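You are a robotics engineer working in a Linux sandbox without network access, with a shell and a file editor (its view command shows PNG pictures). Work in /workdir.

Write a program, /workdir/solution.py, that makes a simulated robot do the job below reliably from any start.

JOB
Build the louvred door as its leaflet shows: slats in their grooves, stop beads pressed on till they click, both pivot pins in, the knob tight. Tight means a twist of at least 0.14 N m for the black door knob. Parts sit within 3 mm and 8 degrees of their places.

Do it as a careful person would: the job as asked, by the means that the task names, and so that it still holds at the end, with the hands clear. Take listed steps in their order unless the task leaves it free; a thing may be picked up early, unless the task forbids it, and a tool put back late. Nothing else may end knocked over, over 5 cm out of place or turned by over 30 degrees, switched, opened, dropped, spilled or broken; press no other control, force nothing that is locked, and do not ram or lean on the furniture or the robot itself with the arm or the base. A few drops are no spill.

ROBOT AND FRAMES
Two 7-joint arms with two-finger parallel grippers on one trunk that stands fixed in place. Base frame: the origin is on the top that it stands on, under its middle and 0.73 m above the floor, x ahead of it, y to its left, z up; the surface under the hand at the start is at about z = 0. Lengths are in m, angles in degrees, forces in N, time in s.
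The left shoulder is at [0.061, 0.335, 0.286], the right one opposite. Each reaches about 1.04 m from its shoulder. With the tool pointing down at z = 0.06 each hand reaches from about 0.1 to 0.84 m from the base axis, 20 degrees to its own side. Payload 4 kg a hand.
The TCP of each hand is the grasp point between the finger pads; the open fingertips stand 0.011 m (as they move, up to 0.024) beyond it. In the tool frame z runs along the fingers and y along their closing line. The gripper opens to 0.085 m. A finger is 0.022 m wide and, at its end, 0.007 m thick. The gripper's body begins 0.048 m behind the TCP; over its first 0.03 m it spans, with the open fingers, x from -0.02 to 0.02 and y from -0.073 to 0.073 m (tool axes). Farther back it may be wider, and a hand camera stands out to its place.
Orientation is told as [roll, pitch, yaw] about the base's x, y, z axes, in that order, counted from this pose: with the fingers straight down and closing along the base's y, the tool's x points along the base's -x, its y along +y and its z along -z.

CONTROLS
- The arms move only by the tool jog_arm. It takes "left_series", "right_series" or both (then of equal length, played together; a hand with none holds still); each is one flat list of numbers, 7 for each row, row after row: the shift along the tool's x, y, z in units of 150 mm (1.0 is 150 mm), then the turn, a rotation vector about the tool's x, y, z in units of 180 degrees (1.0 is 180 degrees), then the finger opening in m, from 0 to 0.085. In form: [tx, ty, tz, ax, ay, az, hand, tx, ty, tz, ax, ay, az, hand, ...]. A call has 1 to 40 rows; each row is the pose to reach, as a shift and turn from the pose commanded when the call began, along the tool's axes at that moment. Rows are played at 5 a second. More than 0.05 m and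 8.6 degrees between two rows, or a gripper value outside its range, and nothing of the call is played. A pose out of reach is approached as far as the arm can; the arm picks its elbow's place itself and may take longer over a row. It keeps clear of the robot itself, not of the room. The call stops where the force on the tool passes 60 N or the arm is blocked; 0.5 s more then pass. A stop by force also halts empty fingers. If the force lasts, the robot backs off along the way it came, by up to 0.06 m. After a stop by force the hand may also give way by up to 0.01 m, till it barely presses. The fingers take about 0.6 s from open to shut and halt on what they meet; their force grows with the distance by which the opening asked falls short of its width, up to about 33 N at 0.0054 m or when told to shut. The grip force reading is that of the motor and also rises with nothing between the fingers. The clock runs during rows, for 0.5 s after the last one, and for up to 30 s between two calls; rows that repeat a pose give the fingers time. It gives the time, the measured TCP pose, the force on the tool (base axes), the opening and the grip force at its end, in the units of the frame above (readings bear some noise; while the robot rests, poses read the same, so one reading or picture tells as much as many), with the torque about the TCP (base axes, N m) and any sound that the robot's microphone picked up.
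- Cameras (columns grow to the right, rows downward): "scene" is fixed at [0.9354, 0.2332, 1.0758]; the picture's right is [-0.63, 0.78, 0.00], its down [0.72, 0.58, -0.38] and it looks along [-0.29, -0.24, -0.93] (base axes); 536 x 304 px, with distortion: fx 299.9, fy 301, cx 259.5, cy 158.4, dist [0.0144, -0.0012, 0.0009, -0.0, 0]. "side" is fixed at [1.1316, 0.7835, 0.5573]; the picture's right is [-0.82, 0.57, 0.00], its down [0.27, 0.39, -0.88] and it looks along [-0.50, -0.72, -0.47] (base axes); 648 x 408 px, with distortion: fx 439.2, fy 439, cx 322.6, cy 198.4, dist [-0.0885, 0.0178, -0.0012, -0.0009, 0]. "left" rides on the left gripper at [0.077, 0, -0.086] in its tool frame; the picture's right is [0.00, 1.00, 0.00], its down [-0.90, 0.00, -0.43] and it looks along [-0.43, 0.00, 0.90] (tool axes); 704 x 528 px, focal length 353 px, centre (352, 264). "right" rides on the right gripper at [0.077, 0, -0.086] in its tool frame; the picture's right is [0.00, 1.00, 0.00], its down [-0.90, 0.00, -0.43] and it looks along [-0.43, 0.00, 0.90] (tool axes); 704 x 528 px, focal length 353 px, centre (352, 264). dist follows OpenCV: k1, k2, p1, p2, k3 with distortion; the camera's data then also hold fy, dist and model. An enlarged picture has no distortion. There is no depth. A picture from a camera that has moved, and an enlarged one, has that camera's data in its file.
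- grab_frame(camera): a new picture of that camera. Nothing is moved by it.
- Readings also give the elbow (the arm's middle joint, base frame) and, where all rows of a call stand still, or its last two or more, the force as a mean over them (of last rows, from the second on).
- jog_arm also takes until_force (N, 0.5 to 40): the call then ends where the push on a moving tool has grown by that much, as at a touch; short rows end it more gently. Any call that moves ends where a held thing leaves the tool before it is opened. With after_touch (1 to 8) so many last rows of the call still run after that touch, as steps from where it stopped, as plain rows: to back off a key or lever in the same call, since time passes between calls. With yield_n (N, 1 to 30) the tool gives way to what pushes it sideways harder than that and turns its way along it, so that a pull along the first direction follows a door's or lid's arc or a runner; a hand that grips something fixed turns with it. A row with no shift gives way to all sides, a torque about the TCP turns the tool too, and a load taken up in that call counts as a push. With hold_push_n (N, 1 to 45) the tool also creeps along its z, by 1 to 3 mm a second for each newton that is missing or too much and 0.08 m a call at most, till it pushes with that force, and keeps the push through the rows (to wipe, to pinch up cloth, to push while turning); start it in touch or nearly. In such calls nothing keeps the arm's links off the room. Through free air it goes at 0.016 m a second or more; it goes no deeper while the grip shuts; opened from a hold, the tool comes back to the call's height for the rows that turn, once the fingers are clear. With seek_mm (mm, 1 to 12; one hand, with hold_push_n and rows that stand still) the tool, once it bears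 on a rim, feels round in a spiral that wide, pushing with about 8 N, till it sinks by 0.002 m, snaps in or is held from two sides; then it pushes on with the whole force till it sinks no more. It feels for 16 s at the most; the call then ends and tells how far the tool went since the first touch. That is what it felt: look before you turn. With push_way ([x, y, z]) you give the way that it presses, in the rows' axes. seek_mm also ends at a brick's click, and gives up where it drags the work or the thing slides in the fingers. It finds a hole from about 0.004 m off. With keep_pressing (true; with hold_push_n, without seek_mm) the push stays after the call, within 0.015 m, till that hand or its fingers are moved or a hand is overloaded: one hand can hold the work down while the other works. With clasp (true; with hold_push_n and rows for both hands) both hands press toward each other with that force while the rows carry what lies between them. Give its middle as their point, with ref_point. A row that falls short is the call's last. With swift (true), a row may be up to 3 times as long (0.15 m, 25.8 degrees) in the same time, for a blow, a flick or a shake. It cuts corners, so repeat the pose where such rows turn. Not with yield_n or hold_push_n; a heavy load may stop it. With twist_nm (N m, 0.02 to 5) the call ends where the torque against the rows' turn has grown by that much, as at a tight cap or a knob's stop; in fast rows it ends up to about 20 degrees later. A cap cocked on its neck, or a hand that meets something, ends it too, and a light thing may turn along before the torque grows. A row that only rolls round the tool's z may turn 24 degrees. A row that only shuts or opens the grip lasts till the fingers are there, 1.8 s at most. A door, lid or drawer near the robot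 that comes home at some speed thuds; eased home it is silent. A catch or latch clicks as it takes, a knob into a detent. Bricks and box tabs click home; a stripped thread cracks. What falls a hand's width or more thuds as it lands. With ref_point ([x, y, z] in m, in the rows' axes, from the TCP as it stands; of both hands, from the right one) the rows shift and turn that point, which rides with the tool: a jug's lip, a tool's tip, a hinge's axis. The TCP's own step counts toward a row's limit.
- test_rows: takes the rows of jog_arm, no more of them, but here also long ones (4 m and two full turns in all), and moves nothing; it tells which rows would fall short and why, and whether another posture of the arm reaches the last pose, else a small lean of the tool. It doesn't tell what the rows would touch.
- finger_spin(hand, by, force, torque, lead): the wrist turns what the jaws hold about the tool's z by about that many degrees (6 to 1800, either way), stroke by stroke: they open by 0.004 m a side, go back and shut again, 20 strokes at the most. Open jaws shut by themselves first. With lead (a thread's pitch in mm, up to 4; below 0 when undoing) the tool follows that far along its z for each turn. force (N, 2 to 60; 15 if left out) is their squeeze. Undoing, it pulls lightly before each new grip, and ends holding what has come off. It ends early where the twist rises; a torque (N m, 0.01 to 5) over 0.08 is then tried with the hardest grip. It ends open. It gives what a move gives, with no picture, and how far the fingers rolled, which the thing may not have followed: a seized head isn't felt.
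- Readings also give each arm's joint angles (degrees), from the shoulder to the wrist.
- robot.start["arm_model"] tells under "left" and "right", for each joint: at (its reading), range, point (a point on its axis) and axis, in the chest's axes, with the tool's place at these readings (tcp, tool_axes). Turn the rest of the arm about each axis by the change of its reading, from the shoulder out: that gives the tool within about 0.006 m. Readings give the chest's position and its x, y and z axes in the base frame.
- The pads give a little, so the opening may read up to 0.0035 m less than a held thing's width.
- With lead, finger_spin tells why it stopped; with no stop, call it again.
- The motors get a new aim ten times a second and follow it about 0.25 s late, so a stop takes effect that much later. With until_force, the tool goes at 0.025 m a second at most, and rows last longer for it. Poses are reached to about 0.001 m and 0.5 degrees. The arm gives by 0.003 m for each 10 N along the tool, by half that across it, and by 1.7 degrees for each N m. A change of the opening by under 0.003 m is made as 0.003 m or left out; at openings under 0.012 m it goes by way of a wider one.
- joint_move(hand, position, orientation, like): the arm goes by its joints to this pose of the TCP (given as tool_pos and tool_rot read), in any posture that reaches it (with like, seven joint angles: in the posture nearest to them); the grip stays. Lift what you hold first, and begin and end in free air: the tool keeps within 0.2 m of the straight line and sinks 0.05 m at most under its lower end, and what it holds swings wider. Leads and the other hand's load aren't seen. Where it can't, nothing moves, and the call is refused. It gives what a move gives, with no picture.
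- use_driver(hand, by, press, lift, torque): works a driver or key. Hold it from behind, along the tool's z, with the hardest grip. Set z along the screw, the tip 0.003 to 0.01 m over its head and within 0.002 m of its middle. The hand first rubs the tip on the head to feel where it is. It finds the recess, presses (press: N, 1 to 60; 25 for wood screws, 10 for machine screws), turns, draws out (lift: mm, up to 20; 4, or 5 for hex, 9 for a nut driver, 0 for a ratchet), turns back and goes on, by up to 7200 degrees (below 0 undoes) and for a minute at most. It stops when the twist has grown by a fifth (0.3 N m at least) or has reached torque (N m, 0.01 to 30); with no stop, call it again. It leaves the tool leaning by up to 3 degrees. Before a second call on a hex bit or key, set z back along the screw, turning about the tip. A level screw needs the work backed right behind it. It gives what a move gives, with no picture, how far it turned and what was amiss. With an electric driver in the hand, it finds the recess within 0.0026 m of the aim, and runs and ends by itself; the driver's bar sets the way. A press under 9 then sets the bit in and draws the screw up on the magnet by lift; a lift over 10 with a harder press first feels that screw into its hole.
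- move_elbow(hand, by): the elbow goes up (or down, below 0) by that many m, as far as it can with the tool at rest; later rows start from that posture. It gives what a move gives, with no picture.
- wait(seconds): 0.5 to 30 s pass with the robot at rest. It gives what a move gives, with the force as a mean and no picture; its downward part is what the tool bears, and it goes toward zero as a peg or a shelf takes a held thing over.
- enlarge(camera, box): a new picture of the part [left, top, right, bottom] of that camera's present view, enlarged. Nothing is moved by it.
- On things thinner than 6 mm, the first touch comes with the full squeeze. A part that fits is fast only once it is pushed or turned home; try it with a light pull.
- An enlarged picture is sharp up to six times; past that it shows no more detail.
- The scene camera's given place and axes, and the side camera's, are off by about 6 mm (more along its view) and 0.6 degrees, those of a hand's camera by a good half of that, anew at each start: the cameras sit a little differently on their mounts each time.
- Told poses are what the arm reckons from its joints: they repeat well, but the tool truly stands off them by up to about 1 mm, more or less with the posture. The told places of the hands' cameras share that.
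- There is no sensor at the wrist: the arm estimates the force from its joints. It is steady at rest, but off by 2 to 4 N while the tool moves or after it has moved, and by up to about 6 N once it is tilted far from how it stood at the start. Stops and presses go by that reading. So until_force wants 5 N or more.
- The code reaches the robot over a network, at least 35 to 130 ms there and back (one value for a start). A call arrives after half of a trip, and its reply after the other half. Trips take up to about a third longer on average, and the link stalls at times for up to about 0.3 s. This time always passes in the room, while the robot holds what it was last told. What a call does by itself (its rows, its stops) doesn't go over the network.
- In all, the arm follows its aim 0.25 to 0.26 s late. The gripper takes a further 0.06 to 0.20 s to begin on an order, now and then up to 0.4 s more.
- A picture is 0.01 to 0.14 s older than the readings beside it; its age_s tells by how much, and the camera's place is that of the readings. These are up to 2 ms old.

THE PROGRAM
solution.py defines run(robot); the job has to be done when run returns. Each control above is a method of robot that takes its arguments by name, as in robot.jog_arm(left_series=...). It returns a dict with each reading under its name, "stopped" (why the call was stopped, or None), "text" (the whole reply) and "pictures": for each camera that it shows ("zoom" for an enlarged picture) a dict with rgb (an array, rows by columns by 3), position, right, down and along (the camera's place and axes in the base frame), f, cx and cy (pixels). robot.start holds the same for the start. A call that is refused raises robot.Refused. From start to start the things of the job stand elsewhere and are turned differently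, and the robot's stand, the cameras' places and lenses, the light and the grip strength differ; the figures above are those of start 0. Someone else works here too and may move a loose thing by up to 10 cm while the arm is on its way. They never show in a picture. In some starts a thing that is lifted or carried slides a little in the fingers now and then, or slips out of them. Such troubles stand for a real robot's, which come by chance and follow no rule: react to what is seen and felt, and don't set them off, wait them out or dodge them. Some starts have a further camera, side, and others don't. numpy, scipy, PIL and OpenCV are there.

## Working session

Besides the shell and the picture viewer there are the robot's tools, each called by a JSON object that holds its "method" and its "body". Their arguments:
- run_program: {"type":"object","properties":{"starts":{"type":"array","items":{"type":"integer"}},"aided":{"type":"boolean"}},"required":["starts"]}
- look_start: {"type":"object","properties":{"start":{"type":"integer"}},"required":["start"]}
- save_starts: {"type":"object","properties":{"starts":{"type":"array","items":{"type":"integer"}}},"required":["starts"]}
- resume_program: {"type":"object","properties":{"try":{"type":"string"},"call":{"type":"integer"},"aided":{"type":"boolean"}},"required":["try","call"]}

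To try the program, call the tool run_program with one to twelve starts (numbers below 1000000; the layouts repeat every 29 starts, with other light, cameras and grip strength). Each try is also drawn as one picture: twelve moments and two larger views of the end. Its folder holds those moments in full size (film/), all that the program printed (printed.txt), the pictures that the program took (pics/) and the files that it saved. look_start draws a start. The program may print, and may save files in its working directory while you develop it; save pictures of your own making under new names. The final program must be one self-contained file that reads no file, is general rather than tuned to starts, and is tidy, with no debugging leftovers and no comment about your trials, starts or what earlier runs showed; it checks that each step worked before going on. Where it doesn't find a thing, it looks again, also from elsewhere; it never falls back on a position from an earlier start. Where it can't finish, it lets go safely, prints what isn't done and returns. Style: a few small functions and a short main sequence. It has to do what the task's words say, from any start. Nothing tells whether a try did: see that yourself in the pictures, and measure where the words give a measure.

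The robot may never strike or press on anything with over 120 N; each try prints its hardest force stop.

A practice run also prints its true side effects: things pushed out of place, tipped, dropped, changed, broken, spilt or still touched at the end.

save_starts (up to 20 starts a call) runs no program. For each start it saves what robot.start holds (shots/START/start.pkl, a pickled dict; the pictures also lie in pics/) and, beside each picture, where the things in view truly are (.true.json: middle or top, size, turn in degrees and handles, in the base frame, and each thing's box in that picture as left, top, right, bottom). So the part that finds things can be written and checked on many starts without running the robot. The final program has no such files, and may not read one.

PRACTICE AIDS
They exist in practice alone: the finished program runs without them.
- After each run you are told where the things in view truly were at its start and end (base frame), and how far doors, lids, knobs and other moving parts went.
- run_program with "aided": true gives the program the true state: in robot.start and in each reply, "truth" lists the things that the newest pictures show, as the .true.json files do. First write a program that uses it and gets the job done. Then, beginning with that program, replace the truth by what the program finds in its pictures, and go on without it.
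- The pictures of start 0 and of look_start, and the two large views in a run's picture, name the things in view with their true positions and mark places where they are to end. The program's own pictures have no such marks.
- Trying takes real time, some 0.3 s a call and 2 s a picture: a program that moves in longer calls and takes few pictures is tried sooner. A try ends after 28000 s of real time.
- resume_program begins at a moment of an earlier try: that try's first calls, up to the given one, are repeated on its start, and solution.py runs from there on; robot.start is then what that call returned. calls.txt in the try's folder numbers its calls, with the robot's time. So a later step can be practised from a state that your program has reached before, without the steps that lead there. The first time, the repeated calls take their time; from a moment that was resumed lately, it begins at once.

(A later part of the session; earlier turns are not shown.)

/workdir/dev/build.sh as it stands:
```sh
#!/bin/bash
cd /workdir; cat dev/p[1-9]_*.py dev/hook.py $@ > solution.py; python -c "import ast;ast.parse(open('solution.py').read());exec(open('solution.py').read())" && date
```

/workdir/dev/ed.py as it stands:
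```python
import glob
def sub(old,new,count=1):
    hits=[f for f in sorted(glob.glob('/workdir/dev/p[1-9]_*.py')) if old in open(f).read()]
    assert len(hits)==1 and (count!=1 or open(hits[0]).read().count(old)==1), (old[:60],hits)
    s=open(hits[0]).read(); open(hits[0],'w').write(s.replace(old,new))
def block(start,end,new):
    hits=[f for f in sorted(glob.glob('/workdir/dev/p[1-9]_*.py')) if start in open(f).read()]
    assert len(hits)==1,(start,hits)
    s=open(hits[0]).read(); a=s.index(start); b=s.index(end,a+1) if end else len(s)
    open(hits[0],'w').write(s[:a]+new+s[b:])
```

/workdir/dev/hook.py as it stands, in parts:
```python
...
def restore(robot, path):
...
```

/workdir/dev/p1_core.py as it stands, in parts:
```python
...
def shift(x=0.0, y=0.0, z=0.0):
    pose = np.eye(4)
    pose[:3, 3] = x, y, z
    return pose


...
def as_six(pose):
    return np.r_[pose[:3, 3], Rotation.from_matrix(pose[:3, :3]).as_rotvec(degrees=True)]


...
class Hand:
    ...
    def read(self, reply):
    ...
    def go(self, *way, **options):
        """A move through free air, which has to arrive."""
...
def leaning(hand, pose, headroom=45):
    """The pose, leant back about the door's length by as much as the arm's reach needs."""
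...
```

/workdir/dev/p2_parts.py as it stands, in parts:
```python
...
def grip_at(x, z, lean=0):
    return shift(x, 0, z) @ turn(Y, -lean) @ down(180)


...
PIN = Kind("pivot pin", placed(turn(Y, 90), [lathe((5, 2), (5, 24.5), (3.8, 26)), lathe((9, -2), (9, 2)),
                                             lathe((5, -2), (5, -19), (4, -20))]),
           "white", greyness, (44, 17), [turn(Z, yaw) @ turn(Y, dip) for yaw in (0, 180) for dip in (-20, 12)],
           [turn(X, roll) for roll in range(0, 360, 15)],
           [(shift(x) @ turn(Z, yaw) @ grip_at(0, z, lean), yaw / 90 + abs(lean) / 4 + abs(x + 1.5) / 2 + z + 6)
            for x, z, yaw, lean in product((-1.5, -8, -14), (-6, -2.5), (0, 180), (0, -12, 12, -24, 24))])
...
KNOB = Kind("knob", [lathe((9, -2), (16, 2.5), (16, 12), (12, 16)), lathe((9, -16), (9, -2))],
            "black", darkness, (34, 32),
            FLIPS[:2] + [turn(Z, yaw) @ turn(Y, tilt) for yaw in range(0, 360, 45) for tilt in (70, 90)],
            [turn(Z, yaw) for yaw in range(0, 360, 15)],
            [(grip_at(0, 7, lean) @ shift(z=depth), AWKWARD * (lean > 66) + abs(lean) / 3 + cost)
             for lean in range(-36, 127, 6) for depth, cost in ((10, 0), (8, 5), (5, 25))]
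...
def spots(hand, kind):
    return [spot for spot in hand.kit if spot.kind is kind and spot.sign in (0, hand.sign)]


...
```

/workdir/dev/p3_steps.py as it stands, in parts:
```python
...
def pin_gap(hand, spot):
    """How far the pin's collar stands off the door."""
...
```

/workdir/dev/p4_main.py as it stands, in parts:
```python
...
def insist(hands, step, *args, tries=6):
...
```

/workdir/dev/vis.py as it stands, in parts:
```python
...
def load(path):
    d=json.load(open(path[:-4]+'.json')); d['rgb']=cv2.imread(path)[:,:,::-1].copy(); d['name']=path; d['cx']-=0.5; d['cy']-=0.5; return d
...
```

{"method": "resume_program", "body": {"try": "runs/029_start86", "call": 357}}

```text
start 86: the program ran to its end; ended at 921 s after 96 calls; force stops 0; side effects: none; picture: runs/030_start86/film.png
truly, at the start (base frame, m): white louvre slat middle [0.505, -0.246, 0.028], turned 180.0 degrees; white louvre slat middle [0.505, -0.276, 0.028], turned 180.0 degrees; white louvre slat middle [0.505, -0.306, 0.028], turned 180.0 degrees; white louvre slat middle [0.505, -0.336, 0.028], turned 180.0 degrees; white louvre slat middle [0.505, -0.366, 0.028], turned 180.0 degrees; white louvre slat middle [0.505, -0.396, 0.028], turned 180.0 degrees; white louvre slat middle [0.505, 0.266, 0.028], turned 180.0 degrees; white louvre slat middle [0.505, 0.296, 0.028], turned 180.0 degrees; white louvre slat middle [0.505, 0.326, 0.028], turned 180.0 degrees; white louvre slat middle [0.505, 0.356, 0.028], turned 180.0 degrees; white louvre slat middle [0.505, 0.386, 0.028], turned 180.0 degrees; white louvre slat middle [0.505, 0.416, 0.028], turned 180.0 degrees; pivot pin middle [0.641, -0.324, 0.029], turned 0.0 degrees; pivot pin middle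 [0.641, 0.344, 0.029], turned 180.0 degrees; green stop bead middle [0.715, -0.31, 0.025], turned 90.0 degrees; green stop bead middle [0.715, -0.115, 0.025], turned 90.0 degrees
truly, at the end (base frame, m): white louvre slat middle [0.536, -0.147, 0.043], turned 90.0 degrees; white louvre slat middle [0.536, -0.123, 0.043], turned 90.0 degrees; white louvre slat middle [0.535, -0.099, 0.043], turned 90.0 degrees; white louvre slat middle [0.536, -0.075, 0.043], turned 90.0 degrees; white louvre slat middle [0.536, -0.051, 0.043], turned 90.0 degrees; white louvre slat middle [0.536, -0.027, 0.043], turned 90.0 degrees; white louvre slat middle [0.536, 0.045, 0.043], turned 90.0 degrees; white louvre slat middle [0.536, 0.069, 0.043], turned 90.0 degrees; white louvre slat middle [0.535, 0.093, 0.043], turned 90.0 degrees; white louvre slat middle [0.536, 0.117, 0.043], turned 90.0 degrees; white louvre slat middle [0.536, 0.141, 0.043], turned 90.0 degrees; white louvre slat middle [0.536, 0.165, 0.043], turned 90.0 degrees; pivot pin middle [0.626, -0.2, 0.042], turned -14.0 degrees; pivot pin middle [0.627, 0.217, 0.043], turned -170.0 degrees; green stop bead middle [0.619, -0.087, 0.066], turned 90.0 degrees; green stop bead middle [0.453, -0.087, 0.066], turned 90.0 degrees
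The door is built.
```

{"method": "resume_program", "body": {"try": "runs/029_start81", "call": 386}}

```text
start 81: the program ran to its end; ended at 1068 s after 147 calls; force stops 0; side effects: none; picture: runs/031_start81/film.png
truly, at the start (base frame, m): white louvre slat middle [0.555, -0.146, 0.028], turned 180.0 degrees; white louvre slat middle [0.555, -0.176, 0.028], turned 180.0 degrees; white louvre slat middle [0.555, -0.206, 0.028], turned 180.0 degrees; white louvre slat middle [0.555, -0.236, 0.028], turned 180.0 degrees; white louvre slat middle [0.555, -0.266, 0.028], turned 180.0 degrees; white louvre slat middle [0.555, -0.296, 0.028], turned 180.0 degrees; white louvre slat middle [0.555, 0.366, 0.028], turned 180.0 degrees; white louvre slat middle [0.555, 0.396, 0.028], turned 180.0 degrees; white louvre slat middle [0.555, 0.426, 0.028], turned 180.0 degrees; white louvre slat middle [0.555, 0.456, 0.028], turned 180.0 degrees; white louvre slat middle [0.555, 0.486, 0.028], turned 180.0 degrees; white louvre slat middle [0.555, 0.516, 0.028], turned 180.0 degrees; pivot pin middle [0.691, -0.224, 0.029], turned 0.0 degrees; pivot pin middle [0.691, 0.444, 0.029], turned 180.0 degrees; green stop bead middle [0.765, -0.21, 0.025], turned 90.0 degrees; green stop bead middle [0.765, -0.015, 0.025], turned 90.0 degrees
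truly, at the end (base frame, m): white louvre slat middle [0.586, -0.047, 0.043], turned 90.0 degrees; white louvre slat middle [0.585, -0.023, 0.043], turned 90.0 degrees; white louvre slat middle [0.586, 0.001, 0.043], turned 90.0 degrees; white louvre slat middle [0.585, 0.025, 0.043], turned 90.0 degrees; white louvre slat middle [0.586, 0.049, 0.043], turned 90.0 degrees; white louvre slat middle [0.586, 0.073, 0.043], turned 90.0 degrees; white louvre slat middle [0.586, 0.145, 0.043], turned 90.0 degrees; white louvre slat middle [0.585, 0.169, 0.043], turned 90.0 degrees; white louvre slat middle [0.585, 0.193, 0.043], turned 90.0 degrees; white louvre slat middle [0.585, 0.217, 0.043], turned 90.0 degrees; white louvre slat middle [0.585, 0.241, 0.043], turned 90.0 degrees; white louvre slat middle [0.585, 0.265, 0.043], turned 90.0 degrees; pivot pin middle [0.677, -0.098, 0.043], turned -12.0 degrees; pivot pin middle [0.676, 0.317, 0.043], turned -168.0 degrees; green stop bead middle [0.669, 0.014, 0.066], turned 90.0 degrees; green stop bead middle [0.503, 0.013, 0.066], turned 90.0 degrees
The door is built.
```

```bash
cd /workdir; for r in 030_start86 031_start81; do echo "# $r"; grep -v '^swing\|^park\|^elbow\|^door' runs/$r/log.txt | sed 's/  */ /g' | cut -c1-150; done
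```

```text
# 030_start86
== fit_knob ['', ''] 539.3
search knob 200.0 10.0 [239.7 -9.84 15.85 0.26 91.11 -0.34] 0.64
pick knob [ 0.14 0.03 -0.45 0.36 -0.16] 0.61
grip 31.7 [ 1.19 0.67 -0.1 -0.06 -0.09 0.03]
the knob had to be laid down for a better grip; trying again
== fit_knob ['', ''] 612.3
search knob -30.0 330.0 [-45.54 330.95 25.75 -65.93 67.75 70.68] 0.78
pick knob [ 0.42 -2.16 0.63 0.13 0.02] 0.89
grip 31.7 [ 0.3 0.02 -0.06 -0.24 0.13 0.03]
held knob [-0.5 -0.31 0.37 -0.02 2.61 0. ] 0.7 31.7
on [ 0.27 -0.08 9.71 0.03 -0.16 0.27] [-3.1 2.6 3.4]
 ! left 707.3 ['the left tool went since the first touch: [0.0009, -0.0009, -0.0004]'] [-1.5 4.3 7.3] [-5.7, 56.8, -14.2, 112.1, -98.0, 52.3, 169.5]
on [ 1.52 -0.07 3.68 0.32 -0.07 -2.29] [-1.5 4.3 7.3]
knob [-0.4 -1.02 3.63 -0.51 0.44 0. ] 0.65
['time: 779.5', 'fingers rolled: 720.0', 'strokes: 5'] [ 0.53 0.48 -1.73]
['time: 838.6', 'fingers rolled: 720.0', 'strokes: 5'] [-0.24 0.62 -3.13]
['time: 906.8', 'fingers rolled: 684.0', 'strokes: 6', 'stopped: the twist at the wrist rose to the torque asked for'] [-0.13 0.93 -3.73]
knob [-0.62 -0.77 -2.47 -0.05 0.2 -0. ] 0.66
The door is built.
# 031_start81
== fit_knob ['', ''] 597.1
search knob 200.0 10.0 [246.9 11.68 12.99 1.58 73.03 -3.24] 0.84
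pick knob [-0.51 -0.33 0. -0.17 0.11] 0.79
grip 31.1 [ 1. 0.18 -0.78 0.09 -0.26 -0.37]
 ! left 659.6 ["stopped in row 7 (left hand): the force on the tool changed by as much as was asked; the commanded pose now lies on the row's line, as
the knob had to be laid down for a better grip; trying again
== fit_knob ['', ''] 673.3
search knob -30.0 330.0 [-31.95 330.03 25.54 -61.09 49.14 94.59] 0.79
pick knob [ 0.47 -0.59 -0.05 -0.48 -0.22] 0.85
grip 31.5 [-0.31 -0.19 -0.52 -0.01 0.42 -0.01]
 ! left 740.2 ['heard: thud', 'stopped in row 5 (left hand): the held thing left the tool; the commanded pose is now the measured one'] [ 1.1 -2.1 -2.
the left hand was stopped: stopped in row 5 (left hand): the held thing left the tool; the commanded pose is now the measured one; trying again
== fit_knob ['', ''] 747.6
search knob -31.95 330.03 [ -9.22 326.68 28.02 -158.38 -84.7 4.22] 0.89
pick knob [-0.18 -0.53 -0.71 0.01 0.07] 0.97
grip 16.8 [-0.1 -0.51 0.01 0.23 0.1 0.01]
taken 31.8 [ 3.6 1.7 -2.8]
held knob [ 2.48 0.01 -1.09 0. -1.06 -0. ] 0.85 31.8
on [ 1. -0.03 4.1 0.18 -0.2 -0.11] [-1.7 -1.1 5.2]
knob [-0.34 -0.58 4.35 -0.14 0.64 -0. ] 0.61
['time: 926.4', 'fingers rolled: 720.0', 'strokes: 5'] [ 0.22 0.23 -0.61]
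['time: 985.4', 'fingers rolled: 720.0', 'strokes: 5'] [-0.52 0.16 -2.51]
['time: 1054.1', 'fingers rolled: 682.0', 'strokes: 6', 'stopped: the twist at the wrist rose to the torque asked for'] [ 0.19 0.87 -3.51]
knob [-0.2 -0.65 -1.39 -0. 0.65 -0. ] 0.61
The door is built.
```

```bash
cd /workdir; python - <<'EOF'
import json,glob
f=glob.glob('/workdir/shots/0/**/*scene.true.json',recursive=True)[0]
d=json.load(open(f)); 
d=d if isinstance(d,list) else d.get('things',d)
print([t for t in d if 'pin' in json.dumps(t)][:1])
EOF
cat > dev/run_i.py <<'EOF'


def _run(robot):
    hands = restore(robot, '/workdir/runs/029_start86/pins.pkl')
    homes = {hand: next(spot for spot in spots(hand, PIN) if spot.in_door) for hand in hands}
    def truth():
        r = robot.grab_frame(camera='scene')
        return [{k: v for k, v in t.items() if k != 'box'} for t in r.get('truth', []) if 'pin' in str(t)]
    print('GAVE', truth())
    robot.wait(seconds=30); robot.wait(seconds=30)
    print('GAVE', truth())
    gaps = {hand: pin_gap(hand, spot) for hand, spot in homes.items()}
    print('GAVE gaps', [round(g, 1) for g in gaps.values()])
    for hand, spot in homes.items():
        spindle = leaning(hand, hand.door @ spot.pose @ grip_at(-15.5 - gaps[hand], -6), 25)
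        hand.go(26, shift(z=30) @ spindle, shift(z=12) @ spindle)
        hand.go(spindle, 0, None, step=6, until_force=12)
    def state(tag, r):
        for h in hands: h.read(r)
        print('GAVE', tag, [float(round(as_six(inv(h.door @ s.pose) @ h.pose)[0], 1)) for h, s in homes.items()], [float(h.force[1]) for h in hands], r['stopped'], [l for l in r['text'].splitlines() if l.startswith(('heard', 'hardest'))])
    state('start', robot.wait(seconds=0.5))
    for d in (6, 6, 6, 6, -12, -12, -3, -3, -3, -3, -3):
        series = {}
        for hand, spot in homes.items():
            push = hand.pose[:3, :3].T @ (hand.door @ spot.pose)[:3, 0] * d / 150
            series[hand.side + "_series"] = [n for k in range(1, 9) for n in (*push * min(k / 4, 1), 0, 0, 0, 0)]
        state(d, robot.jog_arm(**series))
    print('GAVE', truth())
EOF
dev/build.sh dev/run_i.py
```

```text
[{'name': 'pivot pin', 'centre': [0.691, -0.274, 0.029], 'size': [0.018, 0.018, 0.046], 'yaw': 0.0, 'tilt': 90, 'foot_top_z': [0.018, 0.039], 'box': [193, 135, 203, 144]}]
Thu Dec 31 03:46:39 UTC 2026
```

{"method": "resume_program", "body": {"try": "runs/029_start86", "call": 357, "aided": true}}

```text
start 86: the program ran to its end; ended at 642 s after 25 calls; force stops 0; side effects: louvre pivot is still touched; louvre pivot is still touched; picture: runs/032_start86/film.png
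truly, at the start (base frame, m): white louvre slat middle [0.505, -0.246, 0.028], turned 180.0 degrees; white louvre slat middle [0.505, -0.276, 0.028], turned 180.0 degrees; white louvre slat middle [0.505, -0.306, 0.028], turned 180.0 degrees; white louvre slat middle [0.505, -0.336, 0.028], turned 180.0 degrees; white louvre slat middle [0.505, -0.366, 0.028], turned 180.0 degrees; white louvre slat middle [0.505, -0.396, 0.028], turned 180.0 degrees; white louvre slat middle [0.505, 0.266, 0.028], turned 180.0 degrees; white louvre slat middle [0.505, 0.296, 0.028], turned 180.0 degrees; white louvre slat middle [0.505, 0.326, 0.028], turned 180.0 degrees; white louvre slat middle [0.505, 0.356, 0.028], turned 180.0 degrees; white louvre slat middle [0.505, 0.386, 0.028], turned 180.0 degrees; white louvre slat middle [0.505, 0.416, 0.028], turned 180.0 degrees; pivot pin middle [0.641, -0.324, 0.029], turned 0.0 degrees; pivot pin middle [0.641, 0.344, 0.029], turned 180.0 degrees; green stop bead middle [0.715, -0.31, 0.025], turned 90.0 degrees; green stop bead middle [0.715, -0.115, 0.025], turned 90.0 degrees
truly, at the end (base frame, m): white louvre slat middle [0.536, -0.147, 0.043], turned 90.0 degrees; white louvre slat middle [0.536, -0.123, 0.043], turned 90.0 degrees; white louvre slat middle [0.536, -0.099, 0.043], turned 90.0 degrees; white louvre slat middle [0.536, -0.075, 0.043], turned 90.0 degrees; white louvre slat middle [0.536, -0.051, 0.043], turned 90.0 degrees; white louvre slat middle [0.536, -0.027, 0.043], turned 90.0 degrees; white louvre slat middle [0.536, 0.045, 0.043], turned 90.0 degrees; white louvre slat middle [0.536, 0.069, 0.043], turned 90.0 degrees; white louvre slat middle [0.535, 0.093, 0.043], turned 90.0 degrees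; white louvre slat middle [0.536, 0.117, 0.043], turned 90.0 degrees; white louvre slat middle [0.536, 0.141, 0.043], turned 90.0 degrees; white louvre slat middle [0.535, 0.165, 0.043], turned 90.0 degrees; pivot pin middle [0.626, -0.213, 0.042], turned -9.0 degrees; pivot pin middle [0.626, 0.232, 0.042], turned -171.0 degrees; green stop bead middle [0.619, -0.086, 0.066], turned 90.0 degrees; green stop bead middle [0.453, -0.087, 0.066], turned 90.0 degrees
GAVE [{'name': 'pivot pin', 'centre': [0.627, -0.198, 0.043], 'size': [0.018, 0.018, 0.046], 'yaw': -10.0, 'tilt': 92, 'foot_top_z': [0.031, 0.054]}, {'name': 'pivot pin', 'centre': [0.626, 0.217, 0.043], 'size': [0.018, 0.018, 0.046], 'yaw': -168.0, 'tilt': 92, 'foot_top_z': [0.031, 0.054]}]
GAVE [{'name': 'pivot pin', 'centre': [0.627, -0.198, 0.043], 'size': [0.018, 0.018, 0.046], 'yaw': -10.0, 'tilt': 92, 'foot_top_z': [0.031, 0.054]}, {'name': 'pivot pin', 'centre': [0.626, 0.217, 0.043], 'size': [0.018, 0.018, 0.046], 'yaw': -168.0, 'tilt': 92, 'foot_top_z': [0.031, 0.054]}]
GAVE gaps [np.float64(0.4), np.float64(0.4)]
GAVE start [-16.1, -16.1] [0.8, -1.0] None []
GAVE 6 [-16.0, -15.9] [6.7, -7.9] None []
GAVE 6 [-15.7, -15.9] [13.6, -13.6] None []
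GAVE 6 [-15.6, -15.8] [19.4, -20.4] None []
GAVE 6 [-15.6, -15.8] [26.7, -27.4] None []
GAVE -12 [-15.6, -15.7] [14.1, -13.5] None []
GAVE -12 [-15.6, -15.7] [2.4, -1.3] None []
GAVE -3 [-18.7, -18.7] [1.0, 0.1] None []
GAVE -3 [-21.5, -21.9] [1.1, 0.0] None []
GAVE -3 [-25.2, -24.7] [0.1, 0.1] None []
GAVE -3 [-27.6, -28.1] [-0.2, -0.1] None []
GAVE -3 [-30.8, -31.3] [1.6, -0.2] None []
GAVE [{'name': 'pivot pin', 'centre': [0.626, -0.213, 0.042], 'size': [0.018, 0.018, 0.046], 'yaw': -9.0, 'tilt': 92, 'foot_top_z': [0.031, 0.054]}, {'name': 'pivot pin', 'centre': [0.626, 0.232, 0.042], 'size': [0.018, 0.018, 0.046], 'yaw': -171.0, 'tilt': 92, 'foot_top_z': [0.031, 0.053]}]
```

```bash
cd /workdir; cat > dev/run_i.py <<'EOF'


def _run(robot):
    hands = restore(robot, '/workdir/runs/027_start84/beads.pkl')
    for s in hands[0].kit: s.filled = s.in_door and s.kind is not KNOB
    for h in hands: h.grip = 60
    homes = {hand: next(spot for spot in spots(hand, PIN) if spot.in_door) for hand in hands}
    def truth():
        r = robot.grab_frame(camera='scene')
        return [(round(t['centre'][1] * 1000), t['yaw'], t['tilt']) for t in r.get('truth', []) if 'pin' in str(t)][::-1]
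    gaps = {hand: pin_gap(hand, spot) for hand, spot in homes.items()}
    print('GAVE gaps', [float(round(g, 1)) for g in gaps.values()], truth())
    for hand, spot in homes.items():
        spindle = leaning(hand, hand.door @ spot.pose @ grip_at(-15.5 - gaps[hand], -6), 25)
        hand.go(26, shift(z=30) @ spindle, shift(z=12) @ spindle)
        hand.go(spindle, 0, None, step=6, until_force=12)
    def state(tag, r):
        for h in hands: h.read(r)
        print('GAVE', tag, [float(round(as_six(inv(h.door @ s.pose) @ h.pose)[0], 1)) for h, s in homes.items()], [h.force.tolist() for h in hands], r['stopped'] or '', [l for l in r['text'].splitlines() if l.startswith(('heard',))], truth())
    state('start', robot.wait(seconds=0.5))
    for d in (5, 5, 5, 3, 3, 3, -14, -3, -3, -3, -3, 4, 4, 4, 4, 4, 15, 15, -35, -5, -4, -4):
        series = {}
        for hand, spot in homes.items():
            push = hand.pose[:3, :3].T @ (hand.door @ spot.pose)[:3, 0] * d / 150
            series[hand.side + "_series"] = [n for k in range(1, 11) for n in (*push * min(k / 4, 1), 0, 0, 0, 0)]
        state(d, robot.jog_arm(**series))
EOF
dev/build.sh dev/run_i.py
```

```text
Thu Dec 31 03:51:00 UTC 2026
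```

{"method": "resume_program", "body": {"try": "runs/027_start84", "call": 335, "aided": true}}

```text
start 84: the program ran to its end; ended at 564 s after 55 calls; force stops 0; side effects: louvre pivot is still touched; louvre pivot is still touched; picture: runs/033_start84/film.png
truly, at the start (base frame, m): white louvre slat middle [0.555, -0.246, 0.028], turned -180.0 degrees; white louvre slat middle [0.555, -0.276, 0.028], turned -180.0 degrees; white louvre slat middle [0.555, -0.306, 0.028], turned -180.0 degrees; white louvre slat middle [0.555, -0.336, 0.028], turned -180.0 degrees; white louvre slat middle [0.555, -0.366, 0.028], turned -180.0 degrees; white louvre slat middle [0.555, -0.396, 0.028], turned -180.0 degrees; white louvre slat middle [0.555, 0.266, 0.028], turned -180.0 degrees; white louvre slat middle [0.555, 0.296, 0.028], turned -180.0 degrees; white louvre slat middle [0.555, 0.326, 0.028], turned -180.0 degrees; white louvre slat middle [0.555, 0.356, 0.028], turned -180.0 degrees; white louvre slat middle [0.555, 0.386, 0.028], turned -180.0 degrees; white louvre slat middle [0.555, 0.416, 0.028], turned -180.0 degrees; pivot pin middle [0.691, -0.324, 0.029], turned 0.0 degrees; pivot pin middle [0.691, 0.344, 0.029], turned 180.0 degrees; green stop bead middle [0.765, -0.31, 0.025], turned 90.0 degrees; green stop bead middle [0.765, -0.115, 0.025], turned 90.0 degrees
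truly, at the end (base frame, m): white louvre slat middle [0.585, -0.146, 0.043], turned 90.0 degrees; white louvre slat middle [0.586, -0.122, 0.043], turned 90.0 degrees; white louvre slat middle [0.586, -0.098, 0.043], turned 90.0 degrees; white louvre slat middle [0.586, -0.074, 0.043], turned 90.0 degrees; white louvre slat middle [0.586, -0.05, 0.043], turned 90.0 degrees; white louvre slat middle [0.586, -0.026, 0.043], turned 90.0 degrees; white louvre slat middle [0.586, 0.046, 0.043], turned 90.0 degrees; white louvre slat middle [0.586, 0.07, 0.043], turned 90.0 degrees; white louvre slat middle [0.585, 0.094, 0.043], turned 90.0 degrees; white louvre slat middle [0.585, 0.118, 0.043], turned 90.0 degrees; white louvre slat middle [0.585, 0.142, 0.043], turned 90.0 degrees; white louvre slat middle [0.585, 0.166, 0.043], turned 90.0 degrees; pivot pin middle [0.676, -0.198, 0.043], turned -12.0 degrees; pivot pin middle [0.676, 0.219, 0.043], turned -167.0 degrees; green stop bead middle [0.669, -0.086, 0.066], turned 90.0 degrees; green stop bead middle [0.503, -0.086, 0.066], turned 90.0 degrees
GAVE gaps [11.2, 9.3] [(227, -157.0, 95), (-206, -20.0, 94)]
GAVE start [-26.7, -25.0] [[-0.1, 0.0, 0.6], [1.4, 0.5, 0.3]]  [] [(228, -159.0, 94), (-206, -14.0, 94)]
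GAVE 5 [-23.9, -23.1] [[-1.9, 3.4, 1.2], [0.4, -3.7, 0.9]]  [] [(225, -161.0, 94), (-204, -13.0, 93)]
GAVE 5 [-23.2, -21.7] [[-3.2, 7.2, 2.7], [0.0, -6.7, 1.2]]  [] [(224, -163.0, 94), (-203, -12.0, 93)]
GAVE 5 [-21.6, -19.4] [[-3.3, 9.9, 3.4], [-0.4, -9.5, 1.8]]  [] [(223, -164.0, 93), (-200, -10.0, 93)]
GAVE 3 [-20.4, -17.6] [[-3.2, 11.8, 3.5], [-0.2, -11.2, 1.8]]  [] [(221, -165.0, 93), (-199, -9.0, 92)]
GAVE 3 [-16.2, -15.4] [[-4.1, 11.4, 4.5], [0.5, -12.4, 2.5]]  [] [(218, -172.0, 91), (-197, -8.0, 92)]
GAVE 3 [-16.2, -15.4] [[-3.8, 14.9, 5.5], [-0.1, -15.3, 2.5]]  [] [(218, -174.0, 91), (-197, -8.0, 92)]
GAVE -14 [-16.3, -15.4] [[-1.6, 1.7, 3.4], [3.4, -1.7, 2.4]]  [] [(218, -168.0, 92), (-197, -9.0, 92)]
GAVE -3 [-16.4, -16.0] [[0.2, -2.7, 2.1], [3.5, 1.6, 2.2]]  [] [(218, -168.0, 92), (-197, -10.0, 92)]
GAVE -3 [-18.3, -16.5] [[-0.9, -2.0, 3.2], [2.9, 3.3, 2.2]]  [] [(223, -166.0, 93), (-197, -10.0, 92)]
GAVE -3 [-25.7, -24.0] [[-0.5, -2.2, 2.6], [1.1, 1.3, 0.8]]  [] [(227, -163.0, 93), (-205, -10.0, 92)]
GAVE -3 [-28.3, -27.2] [[-0.8, -1.9, 0.6], [2.0, 0.9, 0.6]]  [] [(230, -164.0, 93), (-208, -10.0, 92)]
GAVE 4 [-24.7, -22.9] [[0.4, 0.7, 3.3], [1.1, -1.6, 1.5]]  [] [(226, -163.0, 93), (-204, -10.0, 92)]
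GAVE 4 [-21.8, -19.3] [[0.5, 2.4, 3.8], [0.9, -2.3, 0.0]]  [] [(224, -163.0, 93), (-200, -10.0, 92)]
GAVE 4 [-20.6, -16.3] [[0.0, 5.8, 4.5], [0.5, -4.3, 2.3]]  [] [(222, -165.0, 93), (-198, -10.0, 92)]
GAVE 4 [-19.2, -15.9] [[-0.8, 7.9, 4.6], [0.2, -7.3, 3.4]]  [] [(220, -166.0, 93), (-197, -9.0, 92)]
GAVE 4 [-17.8, -15.8] [[-0.3, 9.6, 4.5], [-1.1, -11.7, 4.3]]  [] [(219, -167.0, 93), (-197, -7.0, 92)]
GAVE 15 [-15.7, -14.4] [[-2.8, 23.8, 7.6], [-1.1, -24.9, 4.7]]  [] [(217, -176.0, 91), (-197, 0.0, 90)]
GAVE 15 [-13.8, -12.9] [[-4.7, 35.8, 8.1], [-6.1, -37.4, 6.7]]  [] [(217, -180.0, 90), (-197, 0.0, 90)]
GAVE -35 [-14.1, -13.2] [[0.4, 1.5, 5.3], [1.8, -3.1, 3.2]]  [] [(218, -168.0, 92), (-197, -10.0, 92)]
GAVE -5 [-14.3, -13.4] [[0.8, -2.7, 5.0], [3.8, 2.3, 2.5]]  [] [(218, -168.0, 92), (-197, -11.0, 92)]
GAVE -4 [-14.8, -13.7] [[1.0, -6.5, 4.6], [2.4, 5.5, 3.1]]  [] [(218, -168.0, 92), (-198, -11.0, 92)]
GAVE -4 [-15.4, -14.5] [[1.5, -9.4, 4.1], [2.6, 8.9, 2.5]]  [] [(219, -167.0, 93), (-198, -12.0, 92)]
```

```bash
cd /workdir; tail -12 runs/033_start84/calls.txt | tr '\n' ';'; cat > dev/run_i.py <<'EOF'


def _run(robot):
    hands = restore(robot, '/workdir/runs/027_start84/beads.pkl')
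    for s in hands[0].kit: s.filled = s.in_door and s.kind is not KNOB
    homes = {hand: next(spot for spot in spots(hand, PIN) if spot.in_door) for hand in hands}
    def truth():
        r = robot.grab_frame(camera='scene')
        return [(round(t['centre'][1] * 1000), t['yaw'], t['tilt']) for t in r.get('truth', []) if 'pin' in str(t)][::-1]
    def state(tag, r):
        for h in hands: h.read(r)
        print('GAVE', tag, [float(round(as_six(inv(h.door @ s.pose) @ h.pose)[0], 1)) for h, s in homes.items()], [h.force.tolist() for h in hands], r['stopped'] or '', [l for l in r['text'].splitlines() if l.startswith(('heard',))], truth())
    def step(d, grip=0):
        series = {}
        for hand, spot in homes.items():
            push = hand.pose[:3, :3].T @ (hand.door @ spot.pose)[:3, 0] * d / 150
            series[hand.side + "_series"] = [n for k in range(1, 11) for n in (*push * min(k / 4, 1), 0, 0, 0, grip)]
        state((d, grip), robot.jog_arm(**series))
    step(0); step(25); step(20); step(-45); step(0, 0.026); step(-2, 0.026); step(0)
    for d in (-3, -3, -3, -3): step(d)
EOF
dev/build.sh dev/run_i.py
```

```text
379 551.3 s jog_arm;380 551.3 s grab_frame;381 553.9 s jog_arm;382 553.9 s grab_frame;383 556.5 s jog_arm;384 556.5 s grab_frame;385 559.1 s jog_arm;386 559.1 s grab_frame;387 561.7 s jog_arm;388 561.7 s grab_frame;389 564.3 s jog_arm;390 564.3 s grab_frame;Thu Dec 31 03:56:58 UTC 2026
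```

{"method": "resume_program", "body": {"try": "runs/033_start84", "call": 383, "aided": true}}

```text
start 84: the program ran to its end; ended at 586 s after 22 calls; force stops 0; side effects: none; picture: runs/034_start84/film.png
truly, at the start (base frame, m): white louvre slat middle [0.555, -0.246, 0.028], turned -180.0 degrees; white louvre slat middle [0.555, -0.276, 0.028], turned -180.0 degrees; white louvre slat middle [0.555, -0.306, 0.028], turned -180.0 degrees; white louvre slat middle [0.555, -0.336, 0.028], turned -180.0 degrees; white louvre slat middle [0.555, -0.366, 0.028], turned -180.0 degrees; white louvre slat middle [0.555, -0.396, 0.028], turned -180.0 degrees; white louvre slat middle [0.555, 0.266, 0.028], turned -180.0 degrees; white louvre slat middle [0.555, 0.296, 0.028], turned -180.0 degrees; white louvre slat middle [0.555, 0.326, 0.028], turned -180.0 degrees; white louvre slat middle [0.555, 0.356, 0.028], turned -180.0 degrees; white louvre slat middle [0.555, 0.386, 0.028], turned -180.0 degrees; white louvre slat middle [0.555, 0.416, 0.028], turned -180.0 degrees; pivot pin middle [0.691, -0.324, 0.029], turned 0.0 degrees; pivot pin middle [0.691, 0.344, 0.029], turned 180.0 degrees; green stop bead middle [0.765, -0.31, 0.025], turned 90.0 degrees; green stop bead middle [0.765, -0.115, 0.025], turned 90.0 degrees
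truly, at the end (base frame, m): white louvre slat middle [0.586, -0.146, 0.043], turned 90.0 degrees; white louvre slat middle [0.587, -0.122, 0.043], turned 90.0 degrees; white louvre slat middle [0.587, -0.098, 0.043], turned 90.0 degrees; white louvre slat middle [0.587, -0.074, 0.043], turned 90.0 degrees; white louvre slat middle [0.587, -0.05, 0.043], turned 90.0 degrees; white louvre slat middle [0.587, -0.026, 0.043], turned 90.0 degrees; white louvre slat middle [0.588, 0.046, 0.043], turned 90.0 degrees; white louvre slat middle [0.587, 0.07, 0.043], turned 90.0 degrees; white louvre slat middle [0.587, 0.094, 0.043], turned 90.0 degrees; white louvre slat middle [0.587, 0.118, 0.043], turned 90.0 degrees; white louvre slat middle [0.586, 0.142, 0.043], turned 90.0 degrees; white louvre slat middle [0.586, 0.166, 0.043], turned 90.0 degrees; pivot pin middle [0.678, -0.243, 0.021], turned 38.0 degrees; pivot pin middle [0.678, 0.267, 0.021], turned 145.0 degrees; green stop bead middle [0.67, -0.086, 0.066], turned 90.0 degrees; green stop bead middle [0.504, -0.086, 0.066], turned 90.0 degrees
GAVE (0, 0) [-14.0, -13.0] [[0.3, 1.6, 5.4], [1.7, -2.9, 3.1]]  [] [(218, -168.0, 92), (-197, -10.0, 92)]
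GAVE (25, 0) [-13.7, -12.9] [[-4.6, 26.8, 8.9], [-2.3, -27.3, 6.6]]  [] [(217, -179.0, 90), (-197, -1.0, 90)]
GAVE (20, 0) [-13.8, -13.1] [[-0.4, 0.3, 2.6], [0.3, -1.9, 0.6]] stopped in row 10 (left hand): the arm was blocked; the commanded pose is now the measured one [] [(217, 179.0, 90), (-197, 2.0, 90)]
GAVE (-45, 0) [-58.6, -58.2] [[1.2, -2.1, 0.3], [0.3, 1.3, 0.1]]  [] [(262, -180.0, 90), (-242, 1.0, 90)]
GAVE (0, 0.026) [-58.6, -58.2] [[1.5, -2.6, 0.2], [0.4, 1.2, 0.1]]  [] [(267, 145.0, 80), (-243, 38.0, 80)]
GAVE (-2, 0.026) [-60.8, -60.3] [[0.7, -2.6, 0.4], [1.2, 0.8, 0.2]]  [] [(267, 145.0, 80), (-243, 38.0, 80)]
GAVE (0, 0) [-60.8, -60.3] [[0.7, -2.6, 0.4], [1.3, 0.7, 0.1]]  [] [(267, 145.0, 80), (-243, 38.0, 80)]
GAVE (-3, 0) [-63.2, -63.0] [[0.4, -2.1, 0.4], [0.4, 1.0, -0.2]]  [] [(267, 145.0, 80), (-243, 38.0, 80)]
GAVE (-3, 0) [-66.8, -66.1] [[0.6, -2.1, 0.5], [0.7, 1.2, 0.9]]  [] [(267, 145.0, 80), (-243, 38.0, 80)]
GAVE (-3, 0) [-69.2, -69.6] [[0.7, -1.5, 0.1], [1.3, 1.4, 0.8]]  [] [(267, 145.0, 80), (-243, 38.0, 80)]
GAVE (-3, 0) [-72.4, -71.7] [[0.1, -1.0, -0.3], [2.6, -0.8, 0.8]]  [] [(267, 145.0, 80), (-243, 38.0, 80)]
```

```bash
cd /workdir; sed -i 's/    step(0); step(25); step(20); step(-45); step(0, 0.026); step(-2, 0.026); step(0)/    step(25); step(20); step(0, 0.026); step(-2, 0.026); step(0)/' dev/run_i.py; dev/build.sh dev/run_i.py
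```

```text
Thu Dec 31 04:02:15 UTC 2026
```

{"method": "resume_program", "body": {"try": "runs/033_start84", "call": 383, "aided": true}}

```text
start 84: the program ran to its end; ended at 581 s after 18 calls; force stops 0; side effects: louvre pivot is still touched; louvre pivot is still touched; picture: runs/035_start84/film.png
truly, at the start (base frame, m): white louvre slat middle [0.555, -0.246, 0.028], turned -180.0 degrees; white louvre slat middle [0.555, -0.276, 0.028], turned -180.0 degrees; white louvre slat middle [0.555, -0.306, 0.028], turned -180.0 degrees; white louvre slat middle [0.555, -0.336, 0.028], turned -180.0 degrees; white louvre slat middle [0.555, -0.366, 0.028], turned -180.0 degrees; white louvre slat middle [0.555, -0.396, 0.028], turned -180.0 degrees; white louvre slat middle [0.555, 0.266, 0.028], turned -180.0 degrees; white louvre slat middle [0.555, 0.296, 0.028], turned -180.0 degrees; white louvre slat middle [0.555, 0.326, 0.028], turned -180.0 degrees; white louvre slat middle [0.555, 0.356, 0.028], turned -180.0 degrees; white louvre slat middle [0.555, 0.386, 0.028], turned -180.0 degrees; white louvre slat middle [0.555, 0.416, 0.028], turned -180.0 degrees; pivot pin middle [0.691, -0.324, 0.029], turned 0.0 degrees; pivot pin middle [0.691, 0.344, 0.029], turned 180.0 degrees; green stop bead middle [0.765, -0.31, 0.025], turned 90.0 degrees; green stop bead middle [0.765, -0.115, 0.025], turned 90.0 degrees
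truly, at the end (base frame, m): white louvre slat middle [0.586, -0.146, 0.043], turned 90.0 degrees; white louvre slat middle [0.588, -0.122, 0.043], turned 90.0 degrees; white louvre slat middle [0.587, -0.098, 0.043], turned 90.0 degrees; white louvre slat middle [0.587, -0.074, 0.043], turned 90.0 degrees; white louvre slat middle [0.587, -0.05, 0.043], turned 90.0 degrees; white louvre slat middle [0.587, -0.026, 0.043], turned 90.0 degrees; white louvre slat middle [0.588, 0.046, 0.043], turned 90.0 degrees; white louvre slat middle [0.587, 0.07, 0.043], turned 90.0 degrees; white louvre slat middle [0.587, 0.094, 0.043], turned 90.0 degrees; white louvre slat middle [0.587, 0.118, 0.043], turned 90.0 degrees; white louvre slat middle [0.587, 0.142, 0.043], turned 90.0 degrees; white louvre slat middle [0.586, 0.166, 0.043], turned 90.0 degrees; pivot pin middle [0.678, -0.208, 0.042], turned -7.0 degrees; pivot pin middle [0.678, 0.229, 0.042], turned -170.0 degrees; green stop bead middle [0.67, -0.086, 0.066], turned 90.0 degrees; green stop bead middle [0.504, -0.086, 0.066], turned 90.0 degrees
GAVE (25, 0) [-13.8, -12.9] [[-4.1, 26.5, 9.0], [-2.2, -28.6, 5.2]]  [] [(217, -179.0, 90), (-197, -1.0, 90)]
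GAVE (20, 0) [-13.9, -13.1] [[-0.6, 1.8, 2.6], [1.3, -2.0, 0.3]] stopped in row 10 (left hand): the arm was blocked; the commanded pose is now the measured one [] [(217, 179.0, 90), (-197, 2.0, 90)]
GAVE (0, 0.026) [-13.8, -13.1] [[-0.1, 0.1, 0.7], [0.3, -0.6, 0.0]]  [] [(218, -167.0, 92), (-197, -12.0, 92)]
GAVE (-2, 0.026) [-15.9, -15.5] [[0.2, -0.8, 0.8], [2.3, -0.1, -1.0]]  [] [(218, -167.0, 92), (-197, -12.0, 92)]
GAVE (0, 0) [-15.9, -15.6] [[-0.6, -0.7, 0.7], [0.1, -0.3, 0.1]]  [] [(218, -170.0, 92), (-197, -6.0, 91)]
GAVE (-3, 0) [-19.1, -18.3] [[-1.1, -1.1, 0.9], [1.0, -0.3, 0.5]]  [] [(221, -170.0, 92), (-200, -6.0, 91)]
GAVE (-3, 0) [-21.8, -20.9] [[-0.9, -0.6, 0.5], [2.0, 0.6, -0.1]]  [] [(223, -170.0, 92), (-203, -6.0, 91)]
GAVE (-3, 0) [-24.5, -23.7] [[-1.4, -1.0, 0.7], [1.0, 0.8, 0.0]]  [] [(226, -170.0, 92), (-205, -7.0, 91)]
GAVE (-3, 0) [-27.3, -26.5] [[-1.7, -1.2, 1.0], [1.7, 0.6, 0.2]]  [] [(229, -170.0, 92), (-208, -7.0, 91)]
```

```bash
cd /workdir; cat > /tmp/e8.py <<'EOF'
import sys; sys.path.insert(0,'/workdir/dev')
from ed import sub, block
sub("(0, gap + beyond, gap + beyond, gap))","(0, gap + beyond, gap + beyond, gap + 3))")
sub("for beyond in (13, 20, 28, None):","for allowed, beyond in ((1.1, 13), (1.4, 13), (1.9, 20), (2.4, None)):")
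sub("if max(gaps.values()) < 1.8:","if max(gaps.values()) < allowed:")
sub('''    insist(hands, fit_knob, hands, knob, tries=8)
''','''    insist(hands, fit_knob, hands, knob, tries=8)
    insist(hands, fit_pins, hands, tries=3)     # they sit loosely and may work out while the knob is turned
''')
EOF
python /tmp/e8.py; dev/build.sh
```

```text
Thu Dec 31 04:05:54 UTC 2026
```

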